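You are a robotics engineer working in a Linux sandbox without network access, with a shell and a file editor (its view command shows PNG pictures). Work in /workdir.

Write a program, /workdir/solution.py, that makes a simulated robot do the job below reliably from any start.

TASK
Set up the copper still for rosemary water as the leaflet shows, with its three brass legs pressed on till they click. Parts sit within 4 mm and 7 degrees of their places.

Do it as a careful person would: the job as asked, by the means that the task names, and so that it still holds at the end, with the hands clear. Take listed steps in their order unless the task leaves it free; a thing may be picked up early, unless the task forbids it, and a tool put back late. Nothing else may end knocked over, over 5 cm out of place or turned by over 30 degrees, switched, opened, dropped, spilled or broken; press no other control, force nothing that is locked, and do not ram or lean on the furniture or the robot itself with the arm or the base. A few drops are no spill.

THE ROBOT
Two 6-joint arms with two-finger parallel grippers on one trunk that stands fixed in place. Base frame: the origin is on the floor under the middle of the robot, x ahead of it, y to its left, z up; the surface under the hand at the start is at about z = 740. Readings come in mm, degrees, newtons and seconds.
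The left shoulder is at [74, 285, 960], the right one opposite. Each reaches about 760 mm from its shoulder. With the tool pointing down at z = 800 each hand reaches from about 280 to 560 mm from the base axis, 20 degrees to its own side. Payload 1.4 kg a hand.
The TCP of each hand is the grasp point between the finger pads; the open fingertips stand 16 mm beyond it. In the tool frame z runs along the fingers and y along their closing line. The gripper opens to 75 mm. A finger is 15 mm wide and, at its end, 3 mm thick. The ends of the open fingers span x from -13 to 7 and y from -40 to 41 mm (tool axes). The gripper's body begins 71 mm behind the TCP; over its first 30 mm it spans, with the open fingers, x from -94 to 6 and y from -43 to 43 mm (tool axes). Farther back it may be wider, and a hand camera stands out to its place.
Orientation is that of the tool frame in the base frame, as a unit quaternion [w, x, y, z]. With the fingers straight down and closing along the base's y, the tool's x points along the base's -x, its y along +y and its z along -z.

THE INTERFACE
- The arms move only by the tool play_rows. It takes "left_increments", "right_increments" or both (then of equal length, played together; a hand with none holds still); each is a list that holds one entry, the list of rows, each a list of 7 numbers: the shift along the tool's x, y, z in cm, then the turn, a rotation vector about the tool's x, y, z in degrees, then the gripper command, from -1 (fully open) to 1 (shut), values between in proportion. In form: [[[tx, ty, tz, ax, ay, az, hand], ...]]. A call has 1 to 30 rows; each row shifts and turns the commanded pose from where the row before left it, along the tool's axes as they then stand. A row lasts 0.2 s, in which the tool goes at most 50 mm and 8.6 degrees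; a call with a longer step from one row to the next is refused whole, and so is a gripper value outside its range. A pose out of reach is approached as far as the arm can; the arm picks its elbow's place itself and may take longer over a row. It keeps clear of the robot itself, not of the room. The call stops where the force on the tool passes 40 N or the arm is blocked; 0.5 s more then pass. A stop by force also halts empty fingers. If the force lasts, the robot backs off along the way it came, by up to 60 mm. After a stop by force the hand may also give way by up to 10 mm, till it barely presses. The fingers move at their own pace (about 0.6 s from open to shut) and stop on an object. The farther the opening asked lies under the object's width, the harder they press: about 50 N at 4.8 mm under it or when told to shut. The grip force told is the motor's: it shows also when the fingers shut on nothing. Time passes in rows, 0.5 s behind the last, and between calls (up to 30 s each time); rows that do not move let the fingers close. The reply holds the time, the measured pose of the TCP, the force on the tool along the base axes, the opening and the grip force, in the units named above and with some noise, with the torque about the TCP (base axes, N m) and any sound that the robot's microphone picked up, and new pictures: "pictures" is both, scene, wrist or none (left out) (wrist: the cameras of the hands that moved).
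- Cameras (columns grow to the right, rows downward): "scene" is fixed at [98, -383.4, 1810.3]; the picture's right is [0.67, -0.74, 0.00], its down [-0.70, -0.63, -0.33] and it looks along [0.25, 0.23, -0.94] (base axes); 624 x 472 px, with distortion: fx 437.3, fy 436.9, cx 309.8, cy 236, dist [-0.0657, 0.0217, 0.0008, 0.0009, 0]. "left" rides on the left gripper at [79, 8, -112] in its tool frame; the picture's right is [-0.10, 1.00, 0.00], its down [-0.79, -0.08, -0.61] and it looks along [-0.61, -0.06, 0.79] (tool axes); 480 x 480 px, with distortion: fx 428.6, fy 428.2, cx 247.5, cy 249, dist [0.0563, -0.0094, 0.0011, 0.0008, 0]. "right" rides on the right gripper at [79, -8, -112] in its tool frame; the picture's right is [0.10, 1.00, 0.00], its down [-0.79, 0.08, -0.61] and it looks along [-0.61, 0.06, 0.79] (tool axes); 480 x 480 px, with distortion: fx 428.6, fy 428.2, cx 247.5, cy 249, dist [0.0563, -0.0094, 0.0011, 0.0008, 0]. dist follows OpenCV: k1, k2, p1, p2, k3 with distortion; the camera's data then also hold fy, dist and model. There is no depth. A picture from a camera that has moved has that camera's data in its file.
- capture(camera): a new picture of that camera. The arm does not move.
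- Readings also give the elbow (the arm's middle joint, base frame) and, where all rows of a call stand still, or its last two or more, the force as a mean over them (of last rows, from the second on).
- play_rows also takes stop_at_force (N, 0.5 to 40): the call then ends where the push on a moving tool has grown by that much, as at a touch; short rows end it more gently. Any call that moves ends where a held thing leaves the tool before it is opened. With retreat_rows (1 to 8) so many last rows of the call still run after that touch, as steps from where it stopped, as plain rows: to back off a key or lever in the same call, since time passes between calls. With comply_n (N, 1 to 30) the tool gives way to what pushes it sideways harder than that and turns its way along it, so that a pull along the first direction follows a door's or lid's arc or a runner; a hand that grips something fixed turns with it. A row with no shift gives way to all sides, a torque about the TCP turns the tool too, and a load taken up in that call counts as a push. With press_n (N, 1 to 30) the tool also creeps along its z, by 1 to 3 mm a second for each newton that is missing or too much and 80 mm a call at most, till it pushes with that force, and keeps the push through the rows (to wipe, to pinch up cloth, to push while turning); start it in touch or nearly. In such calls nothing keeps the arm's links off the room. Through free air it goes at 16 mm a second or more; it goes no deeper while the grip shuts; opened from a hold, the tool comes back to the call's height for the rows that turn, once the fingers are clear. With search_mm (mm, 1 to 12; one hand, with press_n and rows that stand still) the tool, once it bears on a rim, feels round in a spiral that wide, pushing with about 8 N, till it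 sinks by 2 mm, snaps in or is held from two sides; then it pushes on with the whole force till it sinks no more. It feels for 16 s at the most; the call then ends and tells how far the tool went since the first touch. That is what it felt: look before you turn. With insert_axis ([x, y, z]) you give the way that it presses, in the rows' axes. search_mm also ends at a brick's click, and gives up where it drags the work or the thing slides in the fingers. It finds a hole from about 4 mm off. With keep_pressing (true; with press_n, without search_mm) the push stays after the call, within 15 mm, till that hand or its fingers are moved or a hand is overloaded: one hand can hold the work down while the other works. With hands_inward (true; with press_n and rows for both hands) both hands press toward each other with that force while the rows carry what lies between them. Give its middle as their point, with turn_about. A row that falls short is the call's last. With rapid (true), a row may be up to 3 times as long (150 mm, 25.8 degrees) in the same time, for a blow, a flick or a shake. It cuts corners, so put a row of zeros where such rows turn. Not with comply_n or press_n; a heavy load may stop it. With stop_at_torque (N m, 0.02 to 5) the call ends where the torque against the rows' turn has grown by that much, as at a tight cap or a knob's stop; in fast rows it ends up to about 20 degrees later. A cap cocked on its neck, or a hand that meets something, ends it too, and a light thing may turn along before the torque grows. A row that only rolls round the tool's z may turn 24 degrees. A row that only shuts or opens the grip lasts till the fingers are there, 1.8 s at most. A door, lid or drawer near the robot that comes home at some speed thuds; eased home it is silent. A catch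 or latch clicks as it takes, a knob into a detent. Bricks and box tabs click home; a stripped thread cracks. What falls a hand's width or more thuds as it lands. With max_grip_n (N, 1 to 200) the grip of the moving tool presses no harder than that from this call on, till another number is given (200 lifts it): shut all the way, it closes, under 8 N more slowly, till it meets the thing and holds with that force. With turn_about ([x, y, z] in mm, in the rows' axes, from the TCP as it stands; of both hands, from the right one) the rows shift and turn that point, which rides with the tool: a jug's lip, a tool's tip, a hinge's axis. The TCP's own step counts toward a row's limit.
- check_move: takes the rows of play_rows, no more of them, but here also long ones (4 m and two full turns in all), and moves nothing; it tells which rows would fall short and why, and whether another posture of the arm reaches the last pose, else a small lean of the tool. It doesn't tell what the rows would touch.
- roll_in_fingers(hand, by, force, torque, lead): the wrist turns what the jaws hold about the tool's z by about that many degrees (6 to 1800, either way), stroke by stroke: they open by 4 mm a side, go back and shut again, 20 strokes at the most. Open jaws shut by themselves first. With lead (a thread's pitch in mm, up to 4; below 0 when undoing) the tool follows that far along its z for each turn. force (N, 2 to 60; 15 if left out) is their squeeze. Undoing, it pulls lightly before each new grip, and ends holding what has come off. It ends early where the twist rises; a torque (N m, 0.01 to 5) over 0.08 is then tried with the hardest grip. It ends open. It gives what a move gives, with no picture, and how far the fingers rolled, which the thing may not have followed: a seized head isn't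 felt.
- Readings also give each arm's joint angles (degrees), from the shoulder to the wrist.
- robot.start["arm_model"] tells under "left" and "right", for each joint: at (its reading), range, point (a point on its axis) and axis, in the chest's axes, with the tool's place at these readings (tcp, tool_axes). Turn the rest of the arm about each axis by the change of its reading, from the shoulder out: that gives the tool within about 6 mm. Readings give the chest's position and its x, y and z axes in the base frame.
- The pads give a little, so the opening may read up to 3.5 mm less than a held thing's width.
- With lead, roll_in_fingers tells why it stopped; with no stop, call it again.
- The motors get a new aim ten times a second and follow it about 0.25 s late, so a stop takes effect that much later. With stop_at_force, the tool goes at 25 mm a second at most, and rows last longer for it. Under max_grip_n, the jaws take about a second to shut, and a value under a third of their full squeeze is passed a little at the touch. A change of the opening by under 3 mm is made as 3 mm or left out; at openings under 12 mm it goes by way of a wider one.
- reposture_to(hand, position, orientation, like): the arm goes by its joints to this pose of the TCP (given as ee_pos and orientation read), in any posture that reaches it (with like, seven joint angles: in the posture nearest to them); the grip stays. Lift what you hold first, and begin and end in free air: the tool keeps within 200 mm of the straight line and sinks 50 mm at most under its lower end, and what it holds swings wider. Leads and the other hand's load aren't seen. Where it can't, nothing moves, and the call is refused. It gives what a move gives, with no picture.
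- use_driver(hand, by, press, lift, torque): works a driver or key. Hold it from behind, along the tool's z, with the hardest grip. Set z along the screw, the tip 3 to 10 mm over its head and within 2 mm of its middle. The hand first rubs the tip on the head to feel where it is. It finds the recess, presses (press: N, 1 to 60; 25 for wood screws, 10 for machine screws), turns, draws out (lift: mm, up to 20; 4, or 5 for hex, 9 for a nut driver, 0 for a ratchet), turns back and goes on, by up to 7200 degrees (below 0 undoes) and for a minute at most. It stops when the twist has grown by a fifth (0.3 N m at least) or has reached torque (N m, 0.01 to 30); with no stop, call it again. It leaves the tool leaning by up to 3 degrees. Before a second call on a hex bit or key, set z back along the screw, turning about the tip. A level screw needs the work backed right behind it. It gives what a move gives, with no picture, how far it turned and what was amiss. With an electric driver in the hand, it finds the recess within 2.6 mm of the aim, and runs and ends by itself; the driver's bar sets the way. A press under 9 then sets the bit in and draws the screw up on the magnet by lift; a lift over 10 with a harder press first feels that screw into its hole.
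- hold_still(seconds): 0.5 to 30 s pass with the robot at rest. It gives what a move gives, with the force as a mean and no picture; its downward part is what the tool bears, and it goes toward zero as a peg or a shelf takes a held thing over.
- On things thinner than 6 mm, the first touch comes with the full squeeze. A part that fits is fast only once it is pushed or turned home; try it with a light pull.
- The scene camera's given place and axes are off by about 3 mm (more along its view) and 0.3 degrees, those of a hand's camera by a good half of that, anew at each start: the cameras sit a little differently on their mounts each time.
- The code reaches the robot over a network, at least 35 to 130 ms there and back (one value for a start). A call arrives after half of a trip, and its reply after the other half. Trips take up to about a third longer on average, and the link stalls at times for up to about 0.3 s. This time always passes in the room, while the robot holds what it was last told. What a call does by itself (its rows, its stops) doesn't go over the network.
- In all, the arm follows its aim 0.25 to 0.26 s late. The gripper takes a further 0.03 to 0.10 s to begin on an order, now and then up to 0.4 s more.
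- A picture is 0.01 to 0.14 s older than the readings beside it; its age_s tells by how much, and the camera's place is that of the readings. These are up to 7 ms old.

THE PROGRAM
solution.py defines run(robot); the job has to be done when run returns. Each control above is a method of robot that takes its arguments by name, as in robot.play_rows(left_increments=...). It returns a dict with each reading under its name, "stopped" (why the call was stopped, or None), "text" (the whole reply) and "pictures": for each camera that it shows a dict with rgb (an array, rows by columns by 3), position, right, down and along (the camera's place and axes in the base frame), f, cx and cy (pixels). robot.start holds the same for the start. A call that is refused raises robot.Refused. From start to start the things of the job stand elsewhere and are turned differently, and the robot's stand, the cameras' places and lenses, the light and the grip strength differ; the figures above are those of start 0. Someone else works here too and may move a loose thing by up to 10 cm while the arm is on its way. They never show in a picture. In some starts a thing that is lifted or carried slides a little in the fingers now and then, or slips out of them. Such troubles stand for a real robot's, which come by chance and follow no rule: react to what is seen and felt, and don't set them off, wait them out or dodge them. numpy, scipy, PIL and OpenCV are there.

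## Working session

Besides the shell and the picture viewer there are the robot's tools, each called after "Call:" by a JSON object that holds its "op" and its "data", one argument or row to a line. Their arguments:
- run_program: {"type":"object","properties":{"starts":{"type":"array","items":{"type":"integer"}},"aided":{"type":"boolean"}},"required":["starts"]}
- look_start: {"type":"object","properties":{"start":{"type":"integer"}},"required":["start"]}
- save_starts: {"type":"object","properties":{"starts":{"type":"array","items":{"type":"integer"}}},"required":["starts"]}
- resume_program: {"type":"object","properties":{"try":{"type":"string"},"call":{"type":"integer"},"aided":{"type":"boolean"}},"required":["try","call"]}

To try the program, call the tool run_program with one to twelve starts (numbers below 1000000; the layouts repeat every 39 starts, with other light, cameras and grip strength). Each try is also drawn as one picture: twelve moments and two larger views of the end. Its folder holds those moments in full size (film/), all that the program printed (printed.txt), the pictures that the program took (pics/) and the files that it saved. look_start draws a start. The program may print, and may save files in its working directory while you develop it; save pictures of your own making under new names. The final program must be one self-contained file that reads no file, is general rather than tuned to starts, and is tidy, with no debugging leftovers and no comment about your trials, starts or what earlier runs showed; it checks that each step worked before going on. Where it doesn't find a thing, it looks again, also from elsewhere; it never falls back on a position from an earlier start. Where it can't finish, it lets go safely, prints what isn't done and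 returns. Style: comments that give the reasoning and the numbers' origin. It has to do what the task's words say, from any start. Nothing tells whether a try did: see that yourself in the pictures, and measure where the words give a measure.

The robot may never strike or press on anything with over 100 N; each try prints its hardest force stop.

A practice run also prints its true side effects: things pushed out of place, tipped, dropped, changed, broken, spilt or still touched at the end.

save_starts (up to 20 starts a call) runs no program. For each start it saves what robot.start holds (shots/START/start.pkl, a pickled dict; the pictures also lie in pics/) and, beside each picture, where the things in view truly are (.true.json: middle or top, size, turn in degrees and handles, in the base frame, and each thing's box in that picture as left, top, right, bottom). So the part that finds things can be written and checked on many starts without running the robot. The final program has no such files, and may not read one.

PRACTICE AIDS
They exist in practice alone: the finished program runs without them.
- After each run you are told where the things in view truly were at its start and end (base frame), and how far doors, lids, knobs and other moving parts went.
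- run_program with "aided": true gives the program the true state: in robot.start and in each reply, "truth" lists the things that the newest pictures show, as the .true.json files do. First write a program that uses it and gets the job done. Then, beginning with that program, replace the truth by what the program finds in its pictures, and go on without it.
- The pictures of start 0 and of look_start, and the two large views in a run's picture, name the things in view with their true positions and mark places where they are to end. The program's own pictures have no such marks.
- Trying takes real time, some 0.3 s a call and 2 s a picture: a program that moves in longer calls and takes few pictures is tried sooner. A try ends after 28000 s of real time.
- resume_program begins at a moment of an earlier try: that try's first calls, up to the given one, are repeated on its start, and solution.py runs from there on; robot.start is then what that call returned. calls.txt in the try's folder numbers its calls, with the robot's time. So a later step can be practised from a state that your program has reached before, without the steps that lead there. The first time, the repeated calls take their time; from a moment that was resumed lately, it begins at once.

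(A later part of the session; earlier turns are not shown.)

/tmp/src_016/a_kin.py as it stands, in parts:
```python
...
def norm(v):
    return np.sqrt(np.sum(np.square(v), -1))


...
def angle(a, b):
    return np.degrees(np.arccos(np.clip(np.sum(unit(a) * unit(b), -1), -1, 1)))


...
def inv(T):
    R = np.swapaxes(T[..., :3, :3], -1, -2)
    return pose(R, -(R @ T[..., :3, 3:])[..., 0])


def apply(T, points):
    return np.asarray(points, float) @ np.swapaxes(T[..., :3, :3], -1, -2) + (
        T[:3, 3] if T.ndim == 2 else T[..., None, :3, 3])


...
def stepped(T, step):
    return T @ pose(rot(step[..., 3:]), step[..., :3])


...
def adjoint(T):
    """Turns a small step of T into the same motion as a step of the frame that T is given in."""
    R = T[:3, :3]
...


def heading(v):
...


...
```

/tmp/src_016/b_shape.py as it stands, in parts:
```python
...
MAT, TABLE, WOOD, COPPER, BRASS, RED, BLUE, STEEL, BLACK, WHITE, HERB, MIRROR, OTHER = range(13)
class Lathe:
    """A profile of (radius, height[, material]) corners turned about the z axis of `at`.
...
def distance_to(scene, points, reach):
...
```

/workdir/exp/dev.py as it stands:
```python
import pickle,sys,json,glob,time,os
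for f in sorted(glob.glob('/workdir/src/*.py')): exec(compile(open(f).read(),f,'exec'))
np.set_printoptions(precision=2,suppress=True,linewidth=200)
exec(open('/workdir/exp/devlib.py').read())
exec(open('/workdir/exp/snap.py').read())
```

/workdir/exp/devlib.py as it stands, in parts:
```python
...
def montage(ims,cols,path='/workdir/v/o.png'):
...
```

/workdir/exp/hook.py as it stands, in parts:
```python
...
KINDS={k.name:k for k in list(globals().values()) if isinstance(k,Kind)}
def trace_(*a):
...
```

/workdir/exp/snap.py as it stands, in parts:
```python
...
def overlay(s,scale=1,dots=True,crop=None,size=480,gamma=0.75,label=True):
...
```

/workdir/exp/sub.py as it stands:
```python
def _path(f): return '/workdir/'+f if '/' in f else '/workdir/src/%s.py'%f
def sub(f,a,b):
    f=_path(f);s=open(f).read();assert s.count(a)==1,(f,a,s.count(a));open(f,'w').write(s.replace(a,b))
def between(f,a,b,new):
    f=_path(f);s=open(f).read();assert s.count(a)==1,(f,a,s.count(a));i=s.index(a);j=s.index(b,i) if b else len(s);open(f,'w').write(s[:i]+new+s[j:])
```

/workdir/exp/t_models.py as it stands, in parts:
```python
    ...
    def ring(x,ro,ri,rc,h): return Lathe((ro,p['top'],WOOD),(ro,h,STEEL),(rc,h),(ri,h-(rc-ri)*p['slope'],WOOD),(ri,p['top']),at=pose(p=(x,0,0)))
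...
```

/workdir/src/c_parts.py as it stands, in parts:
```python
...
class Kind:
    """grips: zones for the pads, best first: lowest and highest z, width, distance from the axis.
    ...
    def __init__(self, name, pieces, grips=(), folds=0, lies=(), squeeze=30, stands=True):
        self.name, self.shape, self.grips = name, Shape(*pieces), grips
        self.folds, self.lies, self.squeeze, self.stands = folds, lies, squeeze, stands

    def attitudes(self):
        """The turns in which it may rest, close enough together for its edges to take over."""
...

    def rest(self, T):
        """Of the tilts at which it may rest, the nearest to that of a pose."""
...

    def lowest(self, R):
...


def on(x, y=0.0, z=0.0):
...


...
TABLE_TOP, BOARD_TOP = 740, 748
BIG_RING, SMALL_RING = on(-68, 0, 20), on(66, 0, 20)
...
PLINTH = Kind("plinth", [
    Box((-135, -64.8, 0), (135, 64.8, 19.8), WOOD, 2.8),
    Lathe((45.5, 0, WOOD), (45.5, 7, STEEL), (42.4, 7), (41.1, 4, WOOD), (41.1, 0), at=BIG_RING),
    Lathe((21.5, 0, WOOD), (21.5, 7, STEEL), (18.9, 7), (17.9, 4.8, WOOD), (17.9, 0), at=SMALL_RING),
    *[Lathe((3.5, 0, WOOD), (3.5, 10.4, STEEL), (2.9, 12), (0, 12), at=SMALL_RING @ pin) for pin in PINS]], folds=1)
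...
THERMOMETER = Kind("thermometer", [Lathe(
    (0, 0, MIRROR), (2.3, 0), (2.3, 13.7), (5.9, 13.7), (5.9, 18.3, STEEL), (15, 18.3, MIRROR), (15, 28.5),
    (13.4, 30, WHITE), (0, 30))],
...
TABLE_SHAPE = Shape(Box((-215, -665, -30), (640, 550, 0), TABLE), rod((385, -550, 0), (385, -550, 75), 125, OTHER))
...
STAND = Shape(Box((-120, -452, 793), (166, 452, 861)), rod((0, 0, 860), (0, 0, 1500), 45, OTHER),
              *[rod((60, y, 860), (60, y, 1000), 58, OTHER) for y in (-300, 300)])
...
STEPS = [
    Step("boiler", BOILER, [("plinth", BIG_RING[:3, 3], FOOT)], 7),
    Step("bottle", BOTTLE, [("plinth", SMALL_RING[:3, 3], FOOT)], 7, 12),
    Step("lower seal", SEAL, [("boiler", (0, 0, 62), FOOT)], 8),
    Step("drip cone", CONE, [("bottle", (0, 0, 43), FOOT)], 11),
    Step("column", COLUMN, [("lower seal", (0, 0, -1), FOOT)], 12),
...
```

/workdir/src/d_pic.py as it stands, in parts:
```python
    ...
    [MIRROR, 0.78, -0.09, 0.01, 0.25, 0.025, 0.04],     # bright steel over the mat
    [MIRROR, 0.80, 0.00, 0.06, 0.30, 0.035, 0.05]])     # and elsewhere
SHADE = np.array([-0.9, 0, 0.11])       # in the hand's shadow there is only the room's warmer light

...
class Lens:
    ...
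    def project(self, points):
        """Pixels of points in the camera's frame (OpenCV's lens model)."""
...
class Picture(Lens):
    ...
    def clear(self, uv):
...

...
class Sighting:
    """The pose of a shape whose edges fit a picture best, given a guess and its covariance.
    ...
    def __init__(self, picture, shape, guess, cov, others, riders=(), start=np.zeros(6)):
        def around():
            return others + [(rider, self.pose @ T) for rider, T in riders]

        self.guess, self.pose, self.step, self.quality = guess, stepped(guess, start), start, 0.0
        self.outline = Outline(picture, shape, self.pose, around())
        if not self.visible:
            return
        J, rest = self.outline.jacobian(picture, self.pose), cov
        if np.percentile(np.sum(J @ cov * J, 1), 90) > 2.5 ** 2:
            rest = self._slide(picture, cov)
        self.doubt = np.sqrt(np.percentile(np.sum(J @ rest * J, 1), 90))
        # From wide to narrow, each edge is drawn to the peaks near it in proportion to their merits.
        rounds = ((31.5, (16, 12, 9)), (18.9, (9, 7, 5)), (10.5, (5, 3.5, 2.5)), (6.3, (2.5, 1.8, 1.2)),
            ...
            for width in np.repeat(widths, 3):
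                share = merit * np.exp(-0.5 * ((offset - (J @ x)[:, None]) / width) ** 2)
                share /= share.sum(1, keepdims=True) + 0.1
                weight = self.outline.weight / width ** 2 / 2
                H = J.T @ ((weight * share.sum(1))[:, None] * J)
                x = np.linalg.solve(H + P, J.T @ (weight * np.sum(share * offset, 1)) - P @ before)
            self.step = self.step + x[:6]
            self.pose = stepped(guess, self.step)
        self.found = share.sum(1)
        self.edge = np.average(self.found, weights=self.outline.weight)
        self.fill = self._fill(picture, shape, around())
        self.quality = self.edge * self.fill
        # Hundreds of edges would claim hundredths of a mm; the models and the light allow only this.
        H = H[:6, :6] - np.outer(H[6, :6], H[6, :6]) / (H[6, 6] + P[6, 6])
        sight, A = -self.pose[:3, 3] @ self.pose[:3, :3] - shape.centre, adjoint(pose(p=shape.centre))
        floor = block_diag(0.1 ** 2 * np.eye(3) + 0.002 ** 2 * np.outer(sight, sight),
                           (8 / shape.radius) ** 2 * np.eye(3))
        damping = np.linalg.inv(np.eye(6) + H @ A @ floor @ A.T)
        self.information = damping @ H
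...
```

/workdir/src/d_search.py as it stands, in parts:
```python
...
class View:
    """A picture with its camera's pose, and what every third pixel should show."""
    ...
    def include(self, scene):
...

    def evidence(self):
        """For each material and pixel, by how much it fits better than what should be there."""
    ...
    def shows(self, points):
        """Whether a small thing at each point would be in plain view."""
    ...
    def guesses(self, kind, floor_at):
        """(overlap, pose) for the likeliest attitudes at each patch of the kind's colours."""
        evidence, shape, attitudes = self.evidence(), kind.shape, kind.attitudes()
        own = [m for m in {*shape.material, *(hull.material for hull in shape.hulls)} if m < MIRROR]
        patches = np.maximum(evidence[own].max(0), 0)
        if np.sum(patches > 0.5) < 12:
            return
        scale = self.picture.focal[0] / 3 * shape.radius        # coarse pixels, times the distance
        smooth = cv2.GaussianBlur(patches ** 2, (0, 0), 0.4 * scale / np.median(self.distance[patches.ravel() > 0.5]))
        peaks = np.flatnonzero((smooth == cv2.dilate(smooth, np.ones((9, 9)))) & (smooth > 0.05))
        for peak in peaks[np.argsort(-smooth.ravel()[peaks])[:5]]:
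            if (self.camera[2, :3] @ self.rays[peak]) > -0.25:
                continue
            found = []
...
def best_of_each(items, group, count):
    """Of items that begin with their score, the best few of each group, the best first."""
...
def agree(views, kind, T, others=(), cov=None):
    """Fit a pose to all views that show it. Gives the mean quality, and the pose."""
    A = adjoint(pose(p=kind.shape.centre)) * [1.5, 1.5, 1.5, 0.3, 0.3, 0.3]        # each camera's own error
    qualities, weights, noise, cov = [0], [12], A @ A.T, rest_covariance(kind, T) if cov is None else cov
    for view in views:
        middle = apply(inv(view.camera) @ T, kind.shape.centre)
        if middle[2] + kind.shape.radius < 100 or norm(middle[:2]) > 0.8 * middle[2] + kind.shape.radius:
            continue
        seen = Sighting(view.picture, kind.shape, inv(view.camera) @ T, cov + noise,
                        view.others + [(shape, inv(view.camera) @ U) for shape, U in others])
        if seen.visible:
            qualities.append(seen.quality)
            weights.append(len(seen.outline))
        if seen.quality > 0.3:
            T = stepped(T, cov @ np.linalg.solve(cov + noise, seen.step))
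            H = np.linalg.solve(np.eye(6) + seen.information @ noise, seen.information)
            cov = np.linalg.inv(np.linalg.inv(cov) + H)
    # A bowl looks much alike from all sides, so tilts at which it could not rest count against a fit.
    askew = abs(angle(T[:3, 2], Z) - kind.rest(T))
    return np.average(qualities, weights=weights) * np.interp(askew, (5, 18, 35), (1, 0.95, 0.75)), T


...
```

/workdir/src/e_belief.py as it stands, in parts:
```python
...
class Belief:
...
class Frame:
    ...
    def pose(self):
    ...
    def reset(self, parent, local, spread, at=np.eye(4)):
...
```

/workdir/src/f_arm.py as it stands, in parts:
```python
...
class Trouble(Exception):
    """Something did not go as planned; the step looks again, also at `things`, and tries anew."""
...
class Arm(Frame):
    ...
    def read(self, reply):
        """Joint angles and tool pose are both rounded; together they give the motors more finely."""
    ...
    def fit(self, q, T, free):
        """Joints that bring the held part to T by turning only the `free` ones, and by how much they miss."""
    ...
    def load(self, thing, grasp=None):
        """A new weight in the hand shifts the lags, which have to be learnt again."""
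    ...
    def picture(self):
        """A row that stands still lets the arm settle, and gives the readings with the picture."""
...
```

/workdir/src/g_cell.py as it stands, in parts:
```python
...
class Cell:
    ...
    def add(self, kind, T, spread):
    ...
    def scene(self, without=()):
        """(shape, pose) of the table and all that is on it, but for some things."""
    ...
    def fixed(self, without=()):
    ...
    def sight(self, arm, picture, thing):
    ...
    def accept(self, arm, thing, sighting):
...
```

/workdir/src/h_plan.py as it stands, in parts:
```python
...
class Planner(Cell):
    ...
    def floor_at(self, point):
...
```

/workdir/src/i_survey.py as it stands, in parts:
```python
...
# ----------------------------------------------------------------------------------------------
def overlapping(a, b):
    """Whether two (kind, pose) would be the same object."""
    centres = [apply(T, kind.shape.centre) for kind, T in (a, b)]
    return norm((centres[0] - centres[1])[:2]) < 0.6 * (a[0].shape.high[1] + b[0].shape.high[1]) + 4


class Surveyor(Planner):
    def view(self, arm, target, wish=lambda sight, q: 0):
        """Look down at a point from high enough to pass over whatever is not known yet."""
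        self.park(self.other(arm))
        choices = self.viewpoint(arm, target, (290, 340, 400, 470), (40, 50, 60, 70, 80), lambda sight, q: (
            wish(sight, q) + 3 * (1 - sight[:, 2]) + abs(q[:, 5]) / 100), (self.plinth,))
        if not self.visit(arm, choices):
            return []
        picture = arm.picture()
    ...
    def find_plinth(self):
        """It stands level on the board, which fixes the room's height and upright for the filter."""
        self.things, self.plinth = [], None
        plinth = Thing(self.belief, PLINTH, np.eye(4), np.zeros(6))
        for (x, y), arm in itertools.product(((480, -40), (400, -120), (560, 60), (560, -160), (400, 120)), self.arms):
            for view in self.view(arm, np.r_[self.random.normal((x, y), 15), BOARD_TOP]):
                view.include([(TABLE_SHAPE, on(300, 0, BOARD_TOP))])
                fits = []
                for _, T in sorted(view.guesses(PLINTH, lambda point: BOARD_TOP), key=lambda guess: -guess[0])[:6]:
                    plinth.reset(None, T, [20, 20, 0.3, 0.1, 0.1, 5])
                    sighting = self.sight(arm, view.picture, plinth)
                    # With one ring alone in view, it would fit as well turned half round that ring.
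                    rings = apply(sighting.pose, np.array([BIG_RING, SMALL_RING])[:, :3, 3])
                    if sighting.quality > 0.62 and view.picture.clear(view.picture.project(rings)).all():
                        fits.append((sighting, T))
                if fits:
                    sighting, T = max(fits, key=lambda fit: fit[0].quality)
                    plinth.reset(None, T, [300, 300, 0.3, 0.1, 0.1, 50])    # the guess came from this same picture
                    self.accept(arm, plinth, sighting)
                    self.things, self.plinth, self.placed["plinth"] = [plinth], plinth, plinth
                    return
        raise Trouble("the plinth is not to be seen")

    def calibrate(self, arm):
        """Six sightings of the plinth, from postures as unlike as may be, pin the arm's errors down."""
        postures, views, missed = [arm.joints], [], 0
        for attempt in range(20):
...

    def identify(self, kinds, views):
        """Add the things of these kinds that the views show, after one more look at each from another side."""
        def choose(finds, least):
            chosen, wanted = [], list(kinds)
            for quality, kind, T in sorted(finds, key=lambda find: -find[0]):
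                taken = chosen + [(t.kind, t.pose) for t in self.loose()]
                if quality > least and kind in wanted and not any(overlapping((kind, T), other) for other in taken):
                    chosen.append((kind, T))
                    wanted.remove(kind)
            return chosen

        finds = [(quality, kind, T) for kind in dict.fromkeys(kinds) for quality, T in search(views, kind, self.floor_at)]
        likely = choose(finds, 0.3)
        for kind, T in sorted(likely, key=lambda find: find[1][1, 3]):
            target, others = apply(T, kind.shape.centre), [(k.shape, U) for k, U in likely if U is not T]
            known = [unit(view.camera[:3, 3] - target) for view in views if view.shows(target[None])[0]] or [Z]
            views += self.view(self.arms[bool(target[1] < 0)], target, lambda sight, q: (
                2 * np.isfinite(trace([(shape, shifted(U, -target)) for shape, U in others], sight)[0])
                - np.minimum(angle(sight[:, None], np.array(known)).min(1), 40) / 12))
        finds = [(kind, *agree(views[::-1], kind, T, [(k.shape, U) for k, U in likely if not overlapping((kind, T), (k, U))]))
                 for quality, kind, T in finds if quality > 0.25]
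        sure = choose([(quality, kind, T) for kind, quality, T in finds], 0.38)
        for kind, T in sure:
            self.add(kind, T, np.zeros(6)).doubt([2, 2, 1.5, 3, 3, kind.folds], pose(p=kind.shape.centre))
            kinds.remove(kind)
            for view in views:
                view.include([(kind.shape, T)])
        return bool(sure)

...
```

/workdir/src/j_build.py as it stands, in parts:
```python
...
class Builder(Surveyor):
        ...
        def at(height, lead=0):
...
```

```bash
cd /workdir && cp -r src old/src_027 && cat > /tmp/e.py <<'EOF'
exec(open('/workdir/exp/sub.py').read())
between('i_survey','''        for (x, y), arm in itertools.product(((480, -40)''','''        raise Trouble("the plinth is not to be seen")

    def calibrate''','''        for (x, y), arm in itertools.product(((480, -40), (400, -120), (560, 60), (560, -160), (400, 120)), self.arms):
            target, along = np.r_[self.random.normal((x, y), 15), BOARD_TOP], np.zeros(3)
            for _ in range(3):      # once a part of it shows, look at its middle, with its length across the picture
                fits = []
                for view in self.view(arm, target, lambda sight, q: 4 * abs(sight @ along)):
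                    view.include([(TABLE_SHAPE, on(300, 0, BOARD_TOP))])
                    for _, T in sorted(view.guesses(PLINTH, lambda point: BOARD_TOP), key=lambda guess: -guess[0])[:6]:
                        plinth.reset(None, T, [20, 20, 0.3, 0.1, 0.1, 5])
                        fits.append((self.sight(arm, view.picture, plinth), T))
                fits = [fit for fit in fits if fit[0].quality > 0.5]
                if not fits:
                    break
                sighting, T = max(fits, key=lambda fit: fit[0].quality)
                # With one ring alone in view, it would fit as well turned half round that ring.
                rings = apply(sighting.pose, np.array([BIG_RING, SMALL_RING])[:, :3, 3])
                if sighting.quality > 0.62 and view.picture.clear(view.picture.project(rings)).all():
                    plinth.reset(None, T, [300, 300, 0.3, 0.1, 0.1, 50])    # the guess came from this same picture
                    self.accept(arm, plinth, sighting)
                    self.things, self.plinth, self.placed["plinth"] = [plinth], plinth, plinth
                    return
                along, target = (arm.camera.pose @ sighting.pose)[:3, [0, 3]].T
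''')
between('i_survey','def overlapping','class Surveyor','''def overlapping(a, b):
    """Whether two (kind, pose) would be the same object; one of other colours may lie in or on it."""
    centres = [apply(T, kind.shape.centre) for kind, T in (a, b)]
    return bool(a[0].materials & b[0].materials) and (
        norm((centres[0] - centres[1])[:2]) < 0.6 * (a[0].shape.high[1] + b[0].shape.high[1]) + 4)


''')
sub('c_parts','''        self.folds, self.lies, self.squeeze, self.stands = folds, lies, squeeze, stands
''','''        self.folds, self.lies, self.squeeze, self.stands = folds, lies, squeeze, stands
        self.materials = {*self.shape.material, *(hull.material for hull in self.shape.hulls)} - {OTHER}
''')
sub('d_search','''        own = [m for m in {*shape.material, *(hull.material for hull in shape.hulls)} if m < MIRROR]
        patches = np.maximum(evidence[own].max(0), 0)
''','''        patches = np.maximum(evidence[list(kind.materials - {MIRROR})].max(0), 0)
''')
between('d_search','    # A bowl looks much alike',None,'''    return np.average(qualities, weights=weights), T
''')
sub('i_survey','''    def identify(self, kinds, views):''','''    def steadiness(self, kind, T):
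        """How far to believe in a pose, since a part can look much alike in another: it neither floats nor
        sinks in, and it is tilted as on a bare floor, unless something holds it up."""
        points = apply(T, kind.shape.corners[::3])
        gaps = distance_to(self.scene(), points, 12)
        askew = min(abs(angle(T[:3, 2], Z) - tilt) for tilt in (0,) * kind.stands + kind.lies)
        held = np.interp(gaps[points[:, 2] > points[:, 2].min() + 7].min(initial=12), (3, 7), (0.95, 0))
        return (np.interp(gaps.min(), (-4, -2.5, 3, 8), (0.85, 1, 1, 0.75)) * (points[:, 0].max() > STAND.high[0])
                * max(np.interp(askew, (5, 18, 35), (1, 0.95, 0.75)), held))

    def match(self, views, kind, T, others=()):
        quality, T = agree(views, kind, T, others)
        return quality * self.steadiness(kind, T), kind, T

    def search(self, views, kind):
        """(quality, kind, pose) of the few places where a thing of this kind fits best."""
        # One attitude looks much like another in colour, so each way of resting gets its share of the fits.
        guesses = [(gain, T, view) for view in views for gain, T in view.guesses(kind, self.floor_at)]
        fits = [(*self.match([view], kind, T), view) for _, T, view in best_of_each(guesses, lambda g: kind.rest(g[1]), 12)]
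        distinct = []
        for quality, _, T, view in sorted(fits, key=lambda fit: -fit[0]):
            if quality > 0.2 and not any(norm(apply(T, kind.shape.centre) - apply(U, kind.shape.centre)) < 10
                                         and angle(T[:3, 2], U[:3, 2]) < 25 for _, U, _ in distinct):
                distinct.append((quality, T, view))
        return [self.match([first] + [view for view in views if view is not first], kind, T)
                for quality, T, first in best_of_each(distinct, lambda fit: kind.rest(fit[1]), 3)
                if quality > 0.6 * distinct[0][0]]

    def identify(self, kinds, views):''')
sub('i_survey','''        finds = [(quality, kind, T) for kind in dict.fromkeys(kinds) for quality, T in search(views, kind, self.floor_at)]
''','''        finds = [find for kind in dict.fromkeys(kinds) for find in self.search(views, kind)]
''')
sub('i_survey','''        finds = [(kind, *agree(views[::-1], kind, T, [(k.shape, U) for k, U in likely if not overlapping((kind, T), (k, U))]))
                 for quality, kind, T in finds if quality > 0.25]
        sure = choose([(quality, kind, T) for kind, quality, T in finds], 0.38)
''','''        finds = [self.match(views[::-1], kind, T, [(k.shape, U) for k, U in likely if not overlapping((kind, T), (k, U))])
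                 for quality, kind, T in finds if quality > 0.25]
        trace_("finds", *["%s %.2f %s %.0f (%.2f);" % (k.name, q, apply(T, k.shape.centre).round(), angle(T[:3, 2], Z), self.steadiness(k, T)) for q, k, T in sorted(finds, key=lambda f: -f[0])[:30]])
        sure = choose(finds, 0.38)
''')
EOF
python /tmp/e.py && cat > exp/srch.py <<'EOF'
exec(open('/workdir/exp/dev.py').read())
"srch.py RUN FROM TO kind [n]: search in the pictures of these calls, among the things known at the last of them"
L=load(sys.argv[1]);K=KINDS[sys.argv[4]]
S=[s for s in L['snaps'] if int(sys.argv[2])<=s['n']<=int(sys.argv[3])]
known=S[-1]['things']
C=Surveyor.__new__(Surveyor);C.belief=Belief();C.things=[];C.board=None
for k,T in known:
    if k!=K.name or k in('leg','seal'):
        t=C.add(KINDS[k],T,np.zeros(6))
        if k in('board','plinth'): setattr(C,k,t)
V=[View(picture(s),s['cam'],C.fixed()) for s in S]
G=sorted(((g,s['n'],v,T) for s,v in zip(S,V) for g,T in v.guesses(K,C.floor_at)),key=lambda a:-a[0])
print(len(V),len(G),[s['n'] for s in S])
for g,n,v,T in G[:int(sys.argv[5]) if len(sys.argv)>5 else 12]:
    q,_,U=C.match([v],K,T);print(n,'%.2f'%g,apply(T,K.shape.centre).round(),'%.0f'%angle(T[:3,2],Z),'-> %.2f'%q,apply(U,K.shape.centre).round(),'%.0f'%angle(U[:3,2],Z))
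F=sorted(C.search(V,K),key=lambda a:-a[0]);print([(round(float(q),2),apply(T,K.shape.centre).round().tolist(),round(angle(T[:3,2],Z)),round(float(C.steadiness(K,T)),2)) for q,_,T in F[:6]])
EOF
python exp/srch.py 027_start80 371 396 "drip cone" 0;python exp/srch.py 027_start86 950 1000 thermometer 0; python exp/srch.py 027_start94 1114 1139 thermometer 0; python exp/srch.py 027_start91 700 740 thermometer 6
```

```text
8 31 [371, 376, 379, 382, 385, 388, 393, 396]
[(0.83, [447.0, -328.0, 764.0], 71, 1.0), (0.51, [446.0, -319.0, 758.0], 75, 0.99)]
14 80 [955, 958, 961, 966, 969, 972, 975, 978, 981, 984, 987, 991, 994, 997]
[(0.51, [465.0, -304.0, 762.0], 179, 1.0), (0.35, [453.0, -303.0, 765.0], 1, 0.75), (0.3, [463.0, -302.0, 765.0], 29, 0.97), (0.29, [464.0, -307.0, 765.0], 41, 0.92), (0.19, [465.0, -304.0, 771.0], 78, 0.73), (0.19, [466.0, -311.0, 761.0], 33, 0.99)]
8 59 [1118, 1121, 1124, 1127, 1130, 1133, 1136, 1139]
[(0.47, [422.0, -338.0, 761.0], 179, 1.0), (0.46, [421.0, -336.0, 765.0], 34, 0.97), (0.46, [421.0, -340.0, 764.0], 26, 0.97), (0.41, [427.0, -338.0, 762.0], 59, 0.94), (0.4, [427.0, -339.0, 762.0], 59, 0.94), (0.36, [410.0, -339.0, 769.0], 0, 0.64)]
10 128 [705, 709, 714, 719, 722, 725, 728, 731, 734, 737]
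734 0.56 [ 487. -386.  761.] 40 -> 0.40 [ 490. -388.  758.] 41
734 0.54 [ 490. -385.  761.] 40 -> 0.44 [ 491. -388.  760.] 45
734 0.53 [ 495. -384.  761.] 40 -> 0.36 [ 496. -387.  760.] 41
714 0.52 [ 483. -377.  761.] 40 -> 0.44 [ 484. -376.  761.] 36
714 0.52 [ 486. -379.  761.] 40 -> 0.45 [ 486. -377.  762.] 42
714 0.51 [ 482. -378.  761.] 40 -> 0.40 [ 479. -377.  760.] 41
[(0.4, [497.0, -398.0, 760.0], 85, 1.0), (0.36, [488.0, -384.0, 760.0], 41, 1.0), (0.35, [489.0, -387.0, 756.0], 44, 0.91), (0.34, [480.0, -381.0, 759.0], 41, 1.0), (0.32, [477.0, -377.0, 755.0], 7, 0.95), (0.32, [477.0, -374.0, 763.0], 6, 0.95)]
```

```bash
cd /workdir && cat > exp/crops.py <<'EOF'
exec(open('/workdir/exp/dev.py').read())
"crops.py RUN FROM TO x y z [mm] : crops round a point (v/o.png)"
L=load(sys.argv[1]);p=np.array(sys.argv[4:7],float);mm=float(sys.argv[7]) if len(sys.argv)>7 else 70
ims=[]
for s in L['snaps']:
    if int(sys.argv[2])<=s['n']<=int(sys.argv[3]):
        P=picture(s);at=apply(inv(s['cam']),p);uv=P.project(at)
        if at[2]>50 and P.clear(uv):
            w=mm*428/norm(at);ims.append(overlay(s,dots=False,crop=(uv[0]-w/2,uv[1]-w/2,w),size=190))
print(len(ims));montage(ims[:16],8)
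EOF
python exp/crops.py 027_start94 1114 1200 420 -338 760 && cp v/o.png v/a.png; python exp/crops.py 027_start91 700 760 490 -376 760; python - <<'EOF'
import cv2,numpy as np
a=cv2.imread('/workdir/v/a.png');b=cv2.imread('/workdir/v/o.png');w=max(a.shape[1],b.shape[1])
pad=lambda x:np.pad(x,((0,0),(0,w-x.shape[1]),(0,0)))
cv2.imwrite('/workdir/v/o.png',np.vstack([pad(a),pad(b)]))
EOF
```

```text
20
14
```

View /workdir/v/o.png

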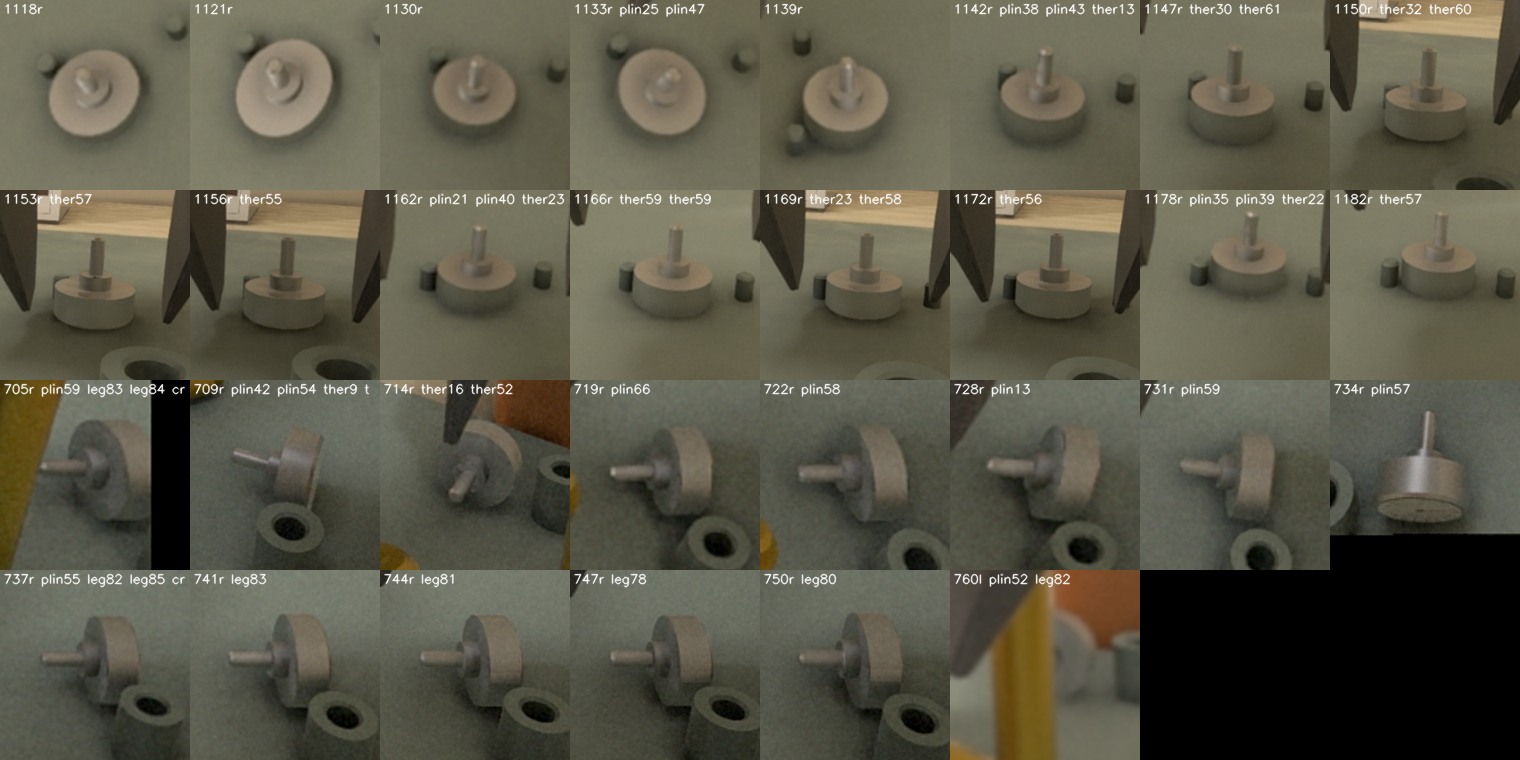

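```bash
cd /workdir && cat > exp/allatt.py <<'EOF'
exec(open('/workdir/exp/srch.py').read().split("G=sorted")[0])
p=np.array(sys.argv[5:7],float)
t0=time.process_time();out=[]
near=sorted([v for v in V if v.shows(np.r_[p,775][None])[0]],key=lambda v:norm(v.camera[:3,3]-np.r_[p,760]))
print(len(near))
for R in K.attitudes():
    T=pose(R,np.r_[p-(R@K.shape.centre)[:2],C.floor_at(np.r_[p,750])-K.lowest(R)])
    A=adjoint(pose(R.T,K.shape.centre))*[5,5,1.5,7,7,7]
    q,U=agree(near,K,T,cov=A@A.T);q2,_,U=C.match(V,K,U)
    out.append((q2,q,apply(U,K.shape.centre).round(),round(angle(T[:3,2],Z)),round(angle(U[:3,2],Z)),round(heading(U[:3,2]))))
for o in sorted(out,key=lambda o:-o[0])[:8]: print('%.2f %.2f'%o[:2],*o[2:])
print(time.process_time()-t0)
EOF
python exp/allatt.py 027_start91 700 740 thermometer 486 -380; python exp/allatt.py 027_start94 1114 1139 thermometer 421 -338;python exp/allatt.py 027_start86 950 1000 thermometer 463 -303
```

```text
7
0.41 0.38 [ 479. -377.  753.] 40 31 16
0.39 0.40 [ 486. -383.  758.] 40 39 71
0.39 0.35 [ 486. -386.  759.] 40 41 94
0.38 0.39 [ 478. -377.  753.] 40 31 11
0.38 0.34 [ 478. -376.  752.] 40 37 -6
0.37 0.38 [ 493. -384.  756.] 40 35 132
0.36 0.38 [ 492. -387.  756.] 40 43 118
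0.35 0.36 [ 489. -372.  759.] 40 43 -99
11.367127576
5
0.48 0.50 [ 421. -336.  764.] 40 32 -158
0.47 0.46 [ 422. -338.  761.] 180 179 -24
0.47 0.52 [ 422. -336.  763.] 40 32 -155
0.47 0.51 [ 421. -336.  765.] 40 34 -158
0.46 0.50 [ 421. -336.  765.] 40 34 -158
0.45 0.43 [ 421. -343.  753.] 40 27 104
0.45 0.51 [ 421. -336.  766.] 40 34 -158
0.44 0.51 [ 417. -339.  762.] 40 11 176
8.027354638
6
0.51 0.52 [ 465. -304.  762.] 180 180 43
0.37 0.24 [ 463. -302.  764.] 40 29 -161
0.35 0.29 [ 465. -307.  760.] 40 41 160
0.35 0.45 [ 453. -304.  765.] 0 1 149
0.33 0.29 [ 467. -306.  762.] 40 53 171
0.33 0.33 [ 463. -300.  752.] 40 30 -78
0.31 0.27 [ 462. -305.  748.] 40 14 10
0.31 0.27 [ 462. -300.  756.] 40 32 -86
12.965877986999999
```

```bash
cd /workdir && cat >> exp/allatt.py <<'EOF'
EOF
cat > exp/allatt.py <<'EOF'
exec(open('/workdir/exp/srch.py').read().split("G=sorted")[0])
p=np.array(sys.argv[5:7],float)
t0=time.process_time();out=[]
near=sorted([v for v in V if v.shows(np.r_[p,775][None])[0]],key=lambda v:norm(v.camera[:3,3]-np.r_[p,760]))
def sights(U):
    A=adjoint(pose(p=K.shape.centre))*[1.5,1.5,1.5,.3,.3,.3]
    return [Sighting(v.picture,K.shape,inv(v.camera)@U,A@A.T,v.others) for v in near]
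for R in K.attitudes():
    T=pose(R,np.r_[p-(R@K.shape.centre)[:2],C.floor_at(np.r_[p,750])-K.lowest(R)])
    A=adjoint(pose(R.T,K.shape.centre))*[5,5,1.5,7,7,7]
    q,U=agree(near,K,T,cov=A@A.T);q2,_,U=C.match(near,K,U)
    ss=[s for s in sights(U) if s.visible]
    out.append((q2,sum(s.found.sum() for s in ss),sum(len(s.found) for s in ss),np.mean([s.edge for s in ss]),np.mean([s.fill for s in ss]),apply(U,K.shape.centre).round(),round(angle(T[:3,2],Z)),round(angle(U[:3,2],Z)),round(heading(U[:3,2])),U))
best=best_of_each(out,lambda o:o[6],2)
for o in best: print('q %.2f found %.0f of %d edge %.2f fill %.2f'%o[:5],*o[5:9])
ims=[]
for o in best_of_each(out,lambda o:o[6],1):
    for v,s in list(zip(near,sights(o[-1])))[:7]:
        sn=dict(S[V.index(v)]);at=apply(inv(v.camera),np.r_[p,760]);uv=v.picture.project(at);w=65*428/norm(at)
        sn['sights']=[dict(name='t',q=s.quality,uv=v.picture.project(apply(s.pose,s.outline.local)),found=s.found)] if s.visible else []
        ims.append(overlay(sn,crop=(uv[0]-w/2,uv[1]-w/2,w),size=200))
montage(ims,min(7,len(near)))
EOF
python exp/allatt.py 027_start94 1114 1139 thermometer 421 -338;python exp/allatt.py 027_start86 950 1000 thermometer 463 -303;python exp/allatt.py 027_start91 700 740 thermometer 488 -376
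```

```text
q 0.51 found 179 of 376 edge 0.57 fill 0.85 [ 422. -335.  764.] 40 34 -153
q 0.46 found 193 of 387 edge 0.62 fill 0.88 [ 417. -338.  763.] 40 9 -180
q 0.46 found 346 of 577 edge 0.64 fill 0.73 [ 422. -338.  762.] 180 179 80
q 0.38 found 231 of 461 edge 0.56 fill 0.80 [ 427. -338.  763.] 90 58 -178
q 0.35 found 230 of 482 edge 0.51 fill 0.77 [ 427. -337.  762.] 90 63 -169
q 0.33 found 240 of 439 edge 0.64 fill 0.87 [ 410. -338.  770.] 0 0 -72
q 0.52 found 537 of 859 edge 0.68 fill 0.75 [ 465. -304.  762.] 180 180 43
q 0.35 found 208 of 642 edge 0.41 fill 0.78 [ 463. -302.  764.] 40 29 -161
q 0.34 found 233 of 680 edge 0.41 fill 0.80 [ 465. -307.  760.] 40 41 160
q 0.34 found 320 of 723 edge 0.55 fill 0.81 [ 453. -304.  764.] 0 1 152
q 0.25 found 252 of 787 edge 0.36 fill 0.70 [ 471. -307.  761.] 90 76 163
q 0.25 found 237 of 829 edge 0.32 fill 0.70 [ 464. -320.  762.] 90 74 106
q 0.38 found 269 of 604 edge 0.44 fill 0.88 [ 481. -380.  754.] 40 34 28
q 0.38 found 271 of 604 edge 0.46 fill 0.89 [ 478. -375.  752.] 40 37 -7
q 0.35 found 350 of 742 edge 0.51 fill 0.73 [ 489. -389.  765.] 90 86 100
q 0.31 found 292 of 688 edge 0.45 fill 0.71 [ 491. -387.  761.] 90 86 116
q 0.30 found 255 of 611 edge 0.41 fill 0.82 [ 486. -373.  761.] 0 14 -159
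q 0.17 found 254 of 837 edge 0.31 fill 0.53 [ 488. -376.  763.] 180 180 -90
```

View /workdir/v/o.png

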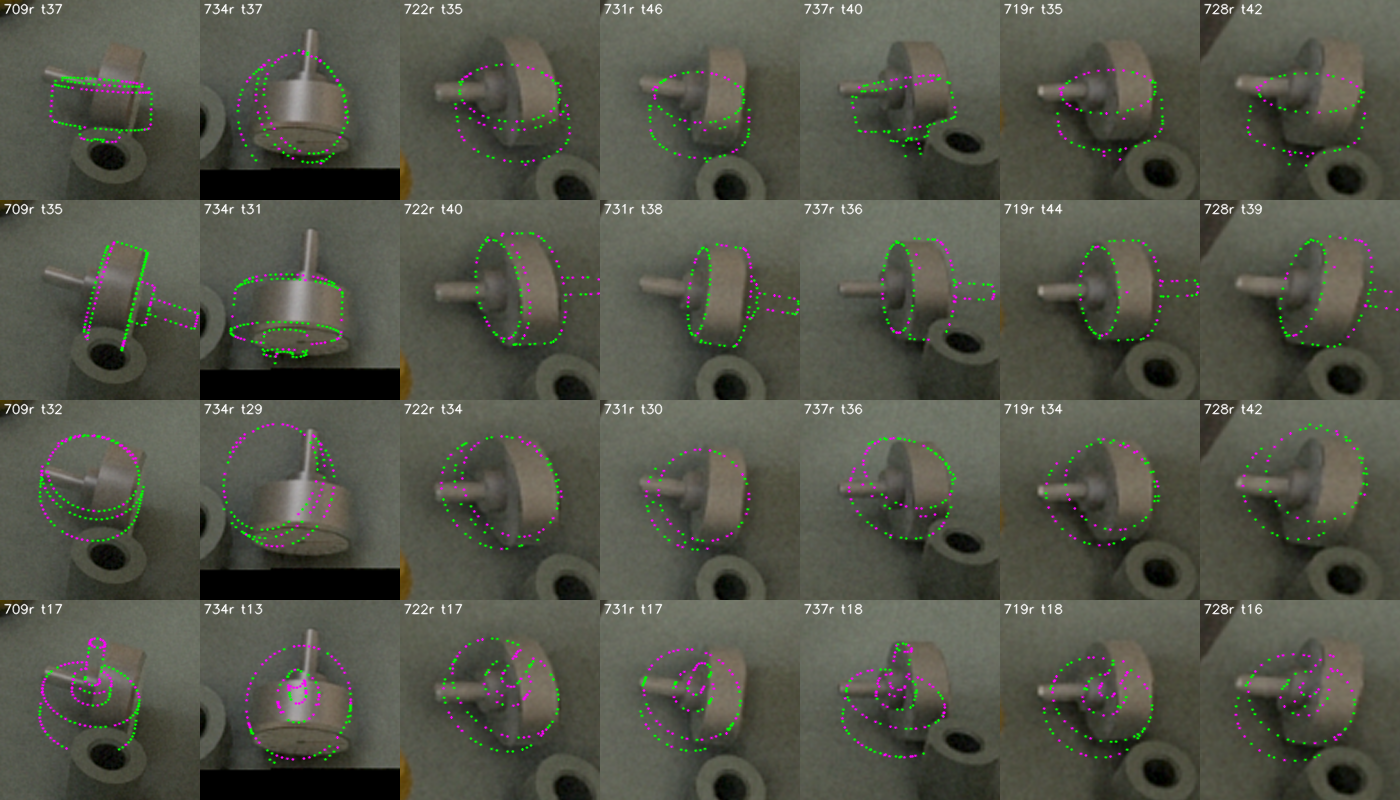

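```bash
cd /workdir && python - <<'EOF'
exec(open('/workdir/exp/sub.py').read())
sub('d_pic','''        self.found = share.sum(1)
''','''        self.found = share.sum(1)
        self.merit = np.sum(share * merit, 1)
''')
sub('exp/allatt.py',"p=np.array(sys.argv[5:7],float)","""p=np.array(sys.argv[5:7],float)
if os.environ.get('M'):
    K=Kind("thermometer", [Lathe(
    (0, 0, MIRROR), (2.3, 0), (2.3, 13.7), (5.9, 13.7), (5.9, 18.3), (15, 18.3), (15, 28.5),
    (13.4, 30, WHITE), (0, 30))],
    [(19.5, 30, 30, 0)], lies=(90, 40, 180), squeeze=20, stands=False)""")
sub('exp/allatt.py',"out.append((q2,sum(s.found.sum() for s in ss)","out.append((sum((s.merit-0.15).sum() for s in ss),q2,sum(s.merit.sum() for s in ss)")
sub('exp/allatt.py',"best=best_of_each(out,lambda o:o[6],2)","best=best_of_each(out,lambda o:o[7],2)")
sub('exp/allatt.py',"print('q %.2f found %.0f of %d edge %.2f fill %.2f'%o[:5],*o[5:9])","print('%.0f q %.2f merit %.0f of %d edge %.2f fill %.2f'%o[:6],*o[6:10])")
sub('exp/allatt.py',"best_of_each(out,lambda o:o[6],1)","best_of_each(out,lambda o:o[7],1)")
EOF
for M in "" 1; do export M; echo M=$M; python exp/allatt.py 027_start94 1114 1139 thermometer 421 -338 | head -4;echo; python exp/allatt.py 027_start86 950 1000 thermometer 463 -303| head -4;echo;python exp/allatt.py 027_start91 700 740 thermometer 488 -376| head -4; done
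```

```text
M=
112 q 0.33 merit 178 of 439 edge 0.64 fill 0.87 [ 410. -338.  770.] 0 0 -72
107 q 0.38 merit 173 of 439 edge 0.64 fill 0.87 [ 412. -338.  768.] 40 1 -134
94 q 0.44 merit 155 of 403 edge 0.62 fill 0.87 [ 415. -337.  764.] 40 7 -145
84 q 0.46 merit 170 of 577 edge 0.64 fill 0.73 [ 422. -338.  762.] 180 179 80

146 q 0.52 merit 275 of 859 edge 0.68 fill 0.75 [ 465. -304.  762.] 180 180 43
99 q 0.34 merit 207 of 723 edge 0.55 fill 0.81 [ 453. -304.  764.] 0 1 152
51 q 0.30 merit 150 of 662 edge 0.47 fill 0.81 [ 462. -305.  748.] 40 14 9
50 q 0.29 merit 150 of 669 edge 0.47 fill 0.80 [ 460. -305.  751.] 40 15 20

42 q 0.30 merit 179 of 909 edge 0.51 fill 0.57 [ 488. -373.  763.] 90 90 -78
41 q 0.29 merit 176 of 897 edge 0.51 fill 0.57 [ 488. -372.  762.] 90 90 -78
37 q 0.37 merit 122 of 567 edge 0.46 fill 0.87 [ 493. -387.  754.] 40 39 112
36 q 0.35 merit 115 of 525 edge 0.47 fill 0.85 [ 495. -384.  755.] 40 38 131
M=1
112 q 0.33 merit 178 of 439 edge 0.64 fill 0.87 [ 410. -338.  770.] 0 0 -72
107 q 0.38 merit 173 of 439 edge 0.64 fill 0.87 [ 412. -338.  768.] 40 1 -134
94 q 0.44 merit 155 of 403 edge 0.62 fill 0.87 [ 415. -337.  764.] 40 7 -145
66 q 0.38 merit 135 of 461 edge 0.56 fill 0.80 [ 427. -338.  763.] 90 58 -178

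99 q 0.34 merit 207 of 723 edge 0.55 fill 0.81 [ 453. -304.  764.] 0 1 152
94 q 0.34 merit 201 of 714 edge 0.53 fill 0.81 [ 454. -304.  763.] 40 1 163
81 q 0.33 merit 187 of 706 edge 0.51 fill 0.81 [ 456. -304.  764.] 40 4 156
29 q 0.29 merit 170 of 937 edge 0.51 fill 0.52 [ 465. -304.  762.] 180 179 38

123 q 0.39 merit 263 of 930 edge 0.62 fill 0.65 [ 489. -372.  762.] 90 90 -79
121 q 0.39 merit 260 of 929 edge 0.61 fill 0.65 [ 489. -372.  762.] 90 90 -79
37 q 0.37 merit 122 of 567 edge 0.46 fill 0.87 [ 493. -387.  754.] 40 39 112
36 q 0.35 merit 115 of 525 edge 0.47 fill 0.85 [ 495. -384.  755.] 40 38 131
```

```bash
cd /workdir && python - <<'EOF'
exec(open('/workdir/exp/sub.py').read())
sub('c_parts','(5.9, 18.3, STEEL), (15, 18.3, MIRROR), (15, 28.5),','(5.9, 18.3), (15, 18.3), (15, 28.5),')
sub('d_pic','''    [MIRROR, 0.80, 0.00, 0.06, 0.30, 0.035, 0.05]])     # and elsewhere
''','''    [MIRROR, 0.80, 0.00, 0.06, 0.30, 0.035, 0.05],      # over the table
    [MIRROR, 1.00, 0.008, 0.01, 0.35, 0.028, 0.07]])    # where it faces up
''')
sub('c_parts','''        self.materials = {*self.shape.material, *(hull.material for hull in self.shape.hulls)} - {OTHER}
''','''        materials = [*self.shape.material, *(hull.material for hull in self.shape.hulls)]
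        self.colours = {STEEL if material == MIRROR else material for material in materials} - {OTHER}
''')
sub('d_search','evidence[list(kind.materials - {MIRROR})]','evidence[list(kind.colours)]')
sub('i_survey','a[0].materials & b[0].materials','a[0].colours & b[0].colours')
EOF
export M=; python exp/allatt.py 027_start94 1114 1139 thermometer 421 -338 | head -4;echo; python exp/allatt.py 027_start86 950 1000 thermometer 463 -303| head -4;echo;python exp/allatt.py 027_start91 700 740 thermometer 488 -376| head -4;python exp/srch.py 027_start86 950 1000 thermometer 0; python exp/srch.py 027_start94 1114 1139 thermometer 0; python exp/srch.py 027_start91 700 740 thermometer 0
```

```text
154 q 0.57 merit 253 of 657 edge 0.68 fill 0.86 [ 422. -338.  762.] 180 179 -60
110 q 0.36 merit 176 of 434 edge 0.65 fill 0.89 [ 411. -338.  769.] 0 1 -105
97 q 0.46 merit 152 of 371 edge 0.64 fill 0.94 [ 419. -336.  760.] 40 11 -148
90 q 0.40 merit 146 of 373 edge 0.61 fill 0.94 [ 419. -336.  759.] 40 12 -131

241 q 0.59 merit 381 of 935 edge 0.69 fill 0.86 [ 465. -304.  762.] 180 179 2
99 q 0.35 merit 207 of 721 edge 0.55 fill 0.82 [ 453. -304.  764.] 0 1 159
74 q 0.35 merit 173 of 664 edge 0.49 fill 0.91 [ 461. -306.  750.] 40 23 34
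72 q 0.33 merit 169 of 650 edge 0.47 fill 0.91 [ 461. -305.  749.] 40 29 0

225 q 0.62 merit 364 of 922 edge 0.70 fill 0.89 [ 489. -372.  761.] 90 90 -81
224 q 0.62 merit 363 of 924 edge 0.70 fill 0.89 [ 489. -372.  761.] 90 90 -81
45 q 0.37 merit 174 of 856 edge 0.42 fill 0.89 [ 488. -382.  763.] 180 167 111
37 q 0.39 merit 133 of 635 edge 0.46 fill 0.90 [ 479. -377.  753.] 40 36 12
14 101 [955, 958, 961, 966, 969, 972, 975, 978, 981, 984, 987, 991, 994, 997]
[(0.57, [465.0, -304.0, 762.0], 180, 1.0), (0.35, [453.0, -303.0, 765.0], 1, 0.75), (0.35, [463.0, -302.0, 763.0], 26, 0.97), (0.33, [464.0, -308.0, 765.0], 41, 0.93), (0.32, [460.0, -309.0, 757.0], 41, 0.93), (0.22, [464.0, -303.0, 771.0], 83, 0.75)]
8 76 [1118, 1121, 1124, 1127, 1130, 1133, 1136, 1139]
[(0.57, [422.0, -338.0, 762.0], 179, 1.0), (0.47, [422.0, -344.0, 758.0], 46, 1.0), (0.46, [421.0, -340.0, 763.0], 25, 0.96), (0.46, [429.0, -336.0, 759.0], 63, 0.89), (0.45, [421.0, -336.0, 767.0], 37, 0.88), (0.39, [422.0, -127.0, 763.0], 175, 1.0)]
10 177 [705, 709, 714, 719, 722, 725, 728, 731, 734, 737]
[(0.61, [489.0, -372.0, 761.0], 90, 1.0), (0.46, [491.0, -390.0, 763.0], 91, 1.0), (0.38, [495.0, -385.0, 761.0], 91, 1.0), (0.38, [492.0, -383.0, 761.0], 177, 1.0), (0.37, [477.0, -376.0, 756.0], 35, 0.89), (0.36, [494.0, -385.0, 756.0], 39, 0.9)]
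```

```bash
cd /workdir && python - <<'EOF'
exec(open('/workdir/exp/sub.py').read())
sub('d_pic','''        self.merit = np.sum(share * merit, 1)
''','''        self.sharpness = np.sum(share * merit, 1).mean()
''')
sub('d_search','''            qualities.append(seen.quality)
''','''            # Where colours tell nothing, grain passes for half of the edges, but for faint ones.
            qualities.append(seen.quality * np.interp(seen.sharpness, (0.1, 0.35), (0.6, 1)))
''')
sub('d_pic','''        self.guess, self.pose, self.step, self.quality = guess, stepped(guess, start), start, 0.0
''','''        self.guess, self.pose, self.step, self.quality = guess, stepped(guess, start), start, 0.0
''')
EOF
cat > exp/surv.py <<'EOF'
exec(open('/workdir/exp/dev.py').read())
"surv.py RUN.. : search all kinds in the survey's pictures; true finds (quality, steadiness) and the best false one"
KINDS={k.name:k for k in list(globals().values()) if isinstance(k,Kind)}
for run in sys.argv[1:]:
    L=load(run);S=[s for s in L['snaps'] if s['tag']=='survey'];after=L['snaps'][len(S)]['things']
    S=S[-34:];C=Surveyor.__new__(Surveyor);C.belief=Belief();C.things=[];C.board=None
    for k,T in after:
        if k in('board','plinth'): setattr(C,k,C.add(KINDS[k],T,np.zeros(6)))
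    V=[View(picture(s),s['cam'],C.fixed()) for s in S];out=[]
    for K in dict.fromkeys(s.kind for s in STEPS):
        F=sorted(C.search(V,K),key=lambda a:-a[0]);own=[T for k,T in after if k==K.name]
        ok=[any(norm(apply(T,K.shape.centre)-apply(U,K.shape.centre))<7 and angle(T[:3,2],U[:3,2])<15 for U in own) for _,_,T in F]
        good=[(q,C.steadiness(K,T)) for (q,_,T),o in zip(F,ok) if o][:len(own)];bad=[q for (q,_,T),o in zip(F,ok) if not o]
        out.append('%s %s/%02.0f'%(K.name[:4],','.join('%.0f'%(100*q)+('(%.2f)'%s if s<0.97 else '') for q,s in good),100*max(bad,default=0)))
    print(run,' '.join(out),flush=True)
EOF
(python exp/surv.py 026_start122 026_start123 026_start148 026_start150 > /tmp/a.txt 2>&1 &  python exp/surv.py 026_start151 026_start154 025_start103 025_start114 > /tmp/b.txt 2>&1; wait); cat /tmp/a.txt /tmp/b.txt
```

```text
026_start122 boil 59/00 bott 65/21 seal 58,55/00 drip 48(0.75)/40 colu /29 herb 41/00 dome 65(0.96)/32 leg 72,70,66/09 crad 63/00 cool 66/57 coil 44(0.75)/00 pipe 59(0.95)/02 ther 51(0.75)/43
026_start123 boil 68/15 bott 76/25 seal 61,60/00 drip 61(0.75)/53 colu 72/34 herb 55/00 dome 72(0.96)/14 leg 75,74,74/14 crad 65/00 cool 74/61 coil 51(0.75)/07 pipe 65(0.95)/00 ther 54(0.75)/39
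026_start148 boil 67/00 bott 75/25 seal 63,58/00 drip 57(0.75)/46 colu 64(0.85)/31 herb 51/00 dome 65(0.91)/00 leg 75,73,73/05 crad /69 cool 69/64 coil 60(0.75)/00 pipe 64(0.95)/00 ther 55(0.75)/49
026_start150 boil 66/00 bott 74/00 seal 61,55/00 drip 60(0.75)/53 colu 70/15 herb 53/00 dome 64/15 leg 74,73/13 crad 65/00 cool 67/54 coil 44(0.75)/00 pipe 64(0.95)/00 ther 54(0.75)/45
026_start151 boil 66/00 bott 67/18 seal 60,57/00 drip 56(0.75)/44 colu 77/31 herb 55/00 dome 75/00 leg 72,70/10 crad 62/00 cool 64/50 coil 40(0.75)/00 pipe 65(0.95)/00 ther 54(0.75)/47
026_start154 boil 68/00 bott 71/25 seal 61,60/00 drip 55(0.75)/42 colu 75/34 herb 51/00 dome 73/00 leg 78,78,77/15 crad 67/67 cool 71/62 coil 51(0.75)/33 pipe 66(0.95)/08 ther 52(0.75)/40
025_start103 boil 68/00 bott 71/00 seal 59,58/00 drip 61(0.75)/52 colu 63/28 herb 45/00 dome 71/00 leg 77,77,77/10 crad 68/00 cool 71/64 coil 75/00 pipe 64(0.95)/00 ther 54(0.75)/41
025_start114 boil 68/00 bott 73/33 seal 66,62/00 drip 54(0.93)/44 colu 66(0.94)/48 herb 56/00 dome 64/34 leg 76,75,74/14 crad 42/64 cool 65/49 coil 42(0.75)/24 pipe 64(0.95)/00 ther 52(0.75)/40
```

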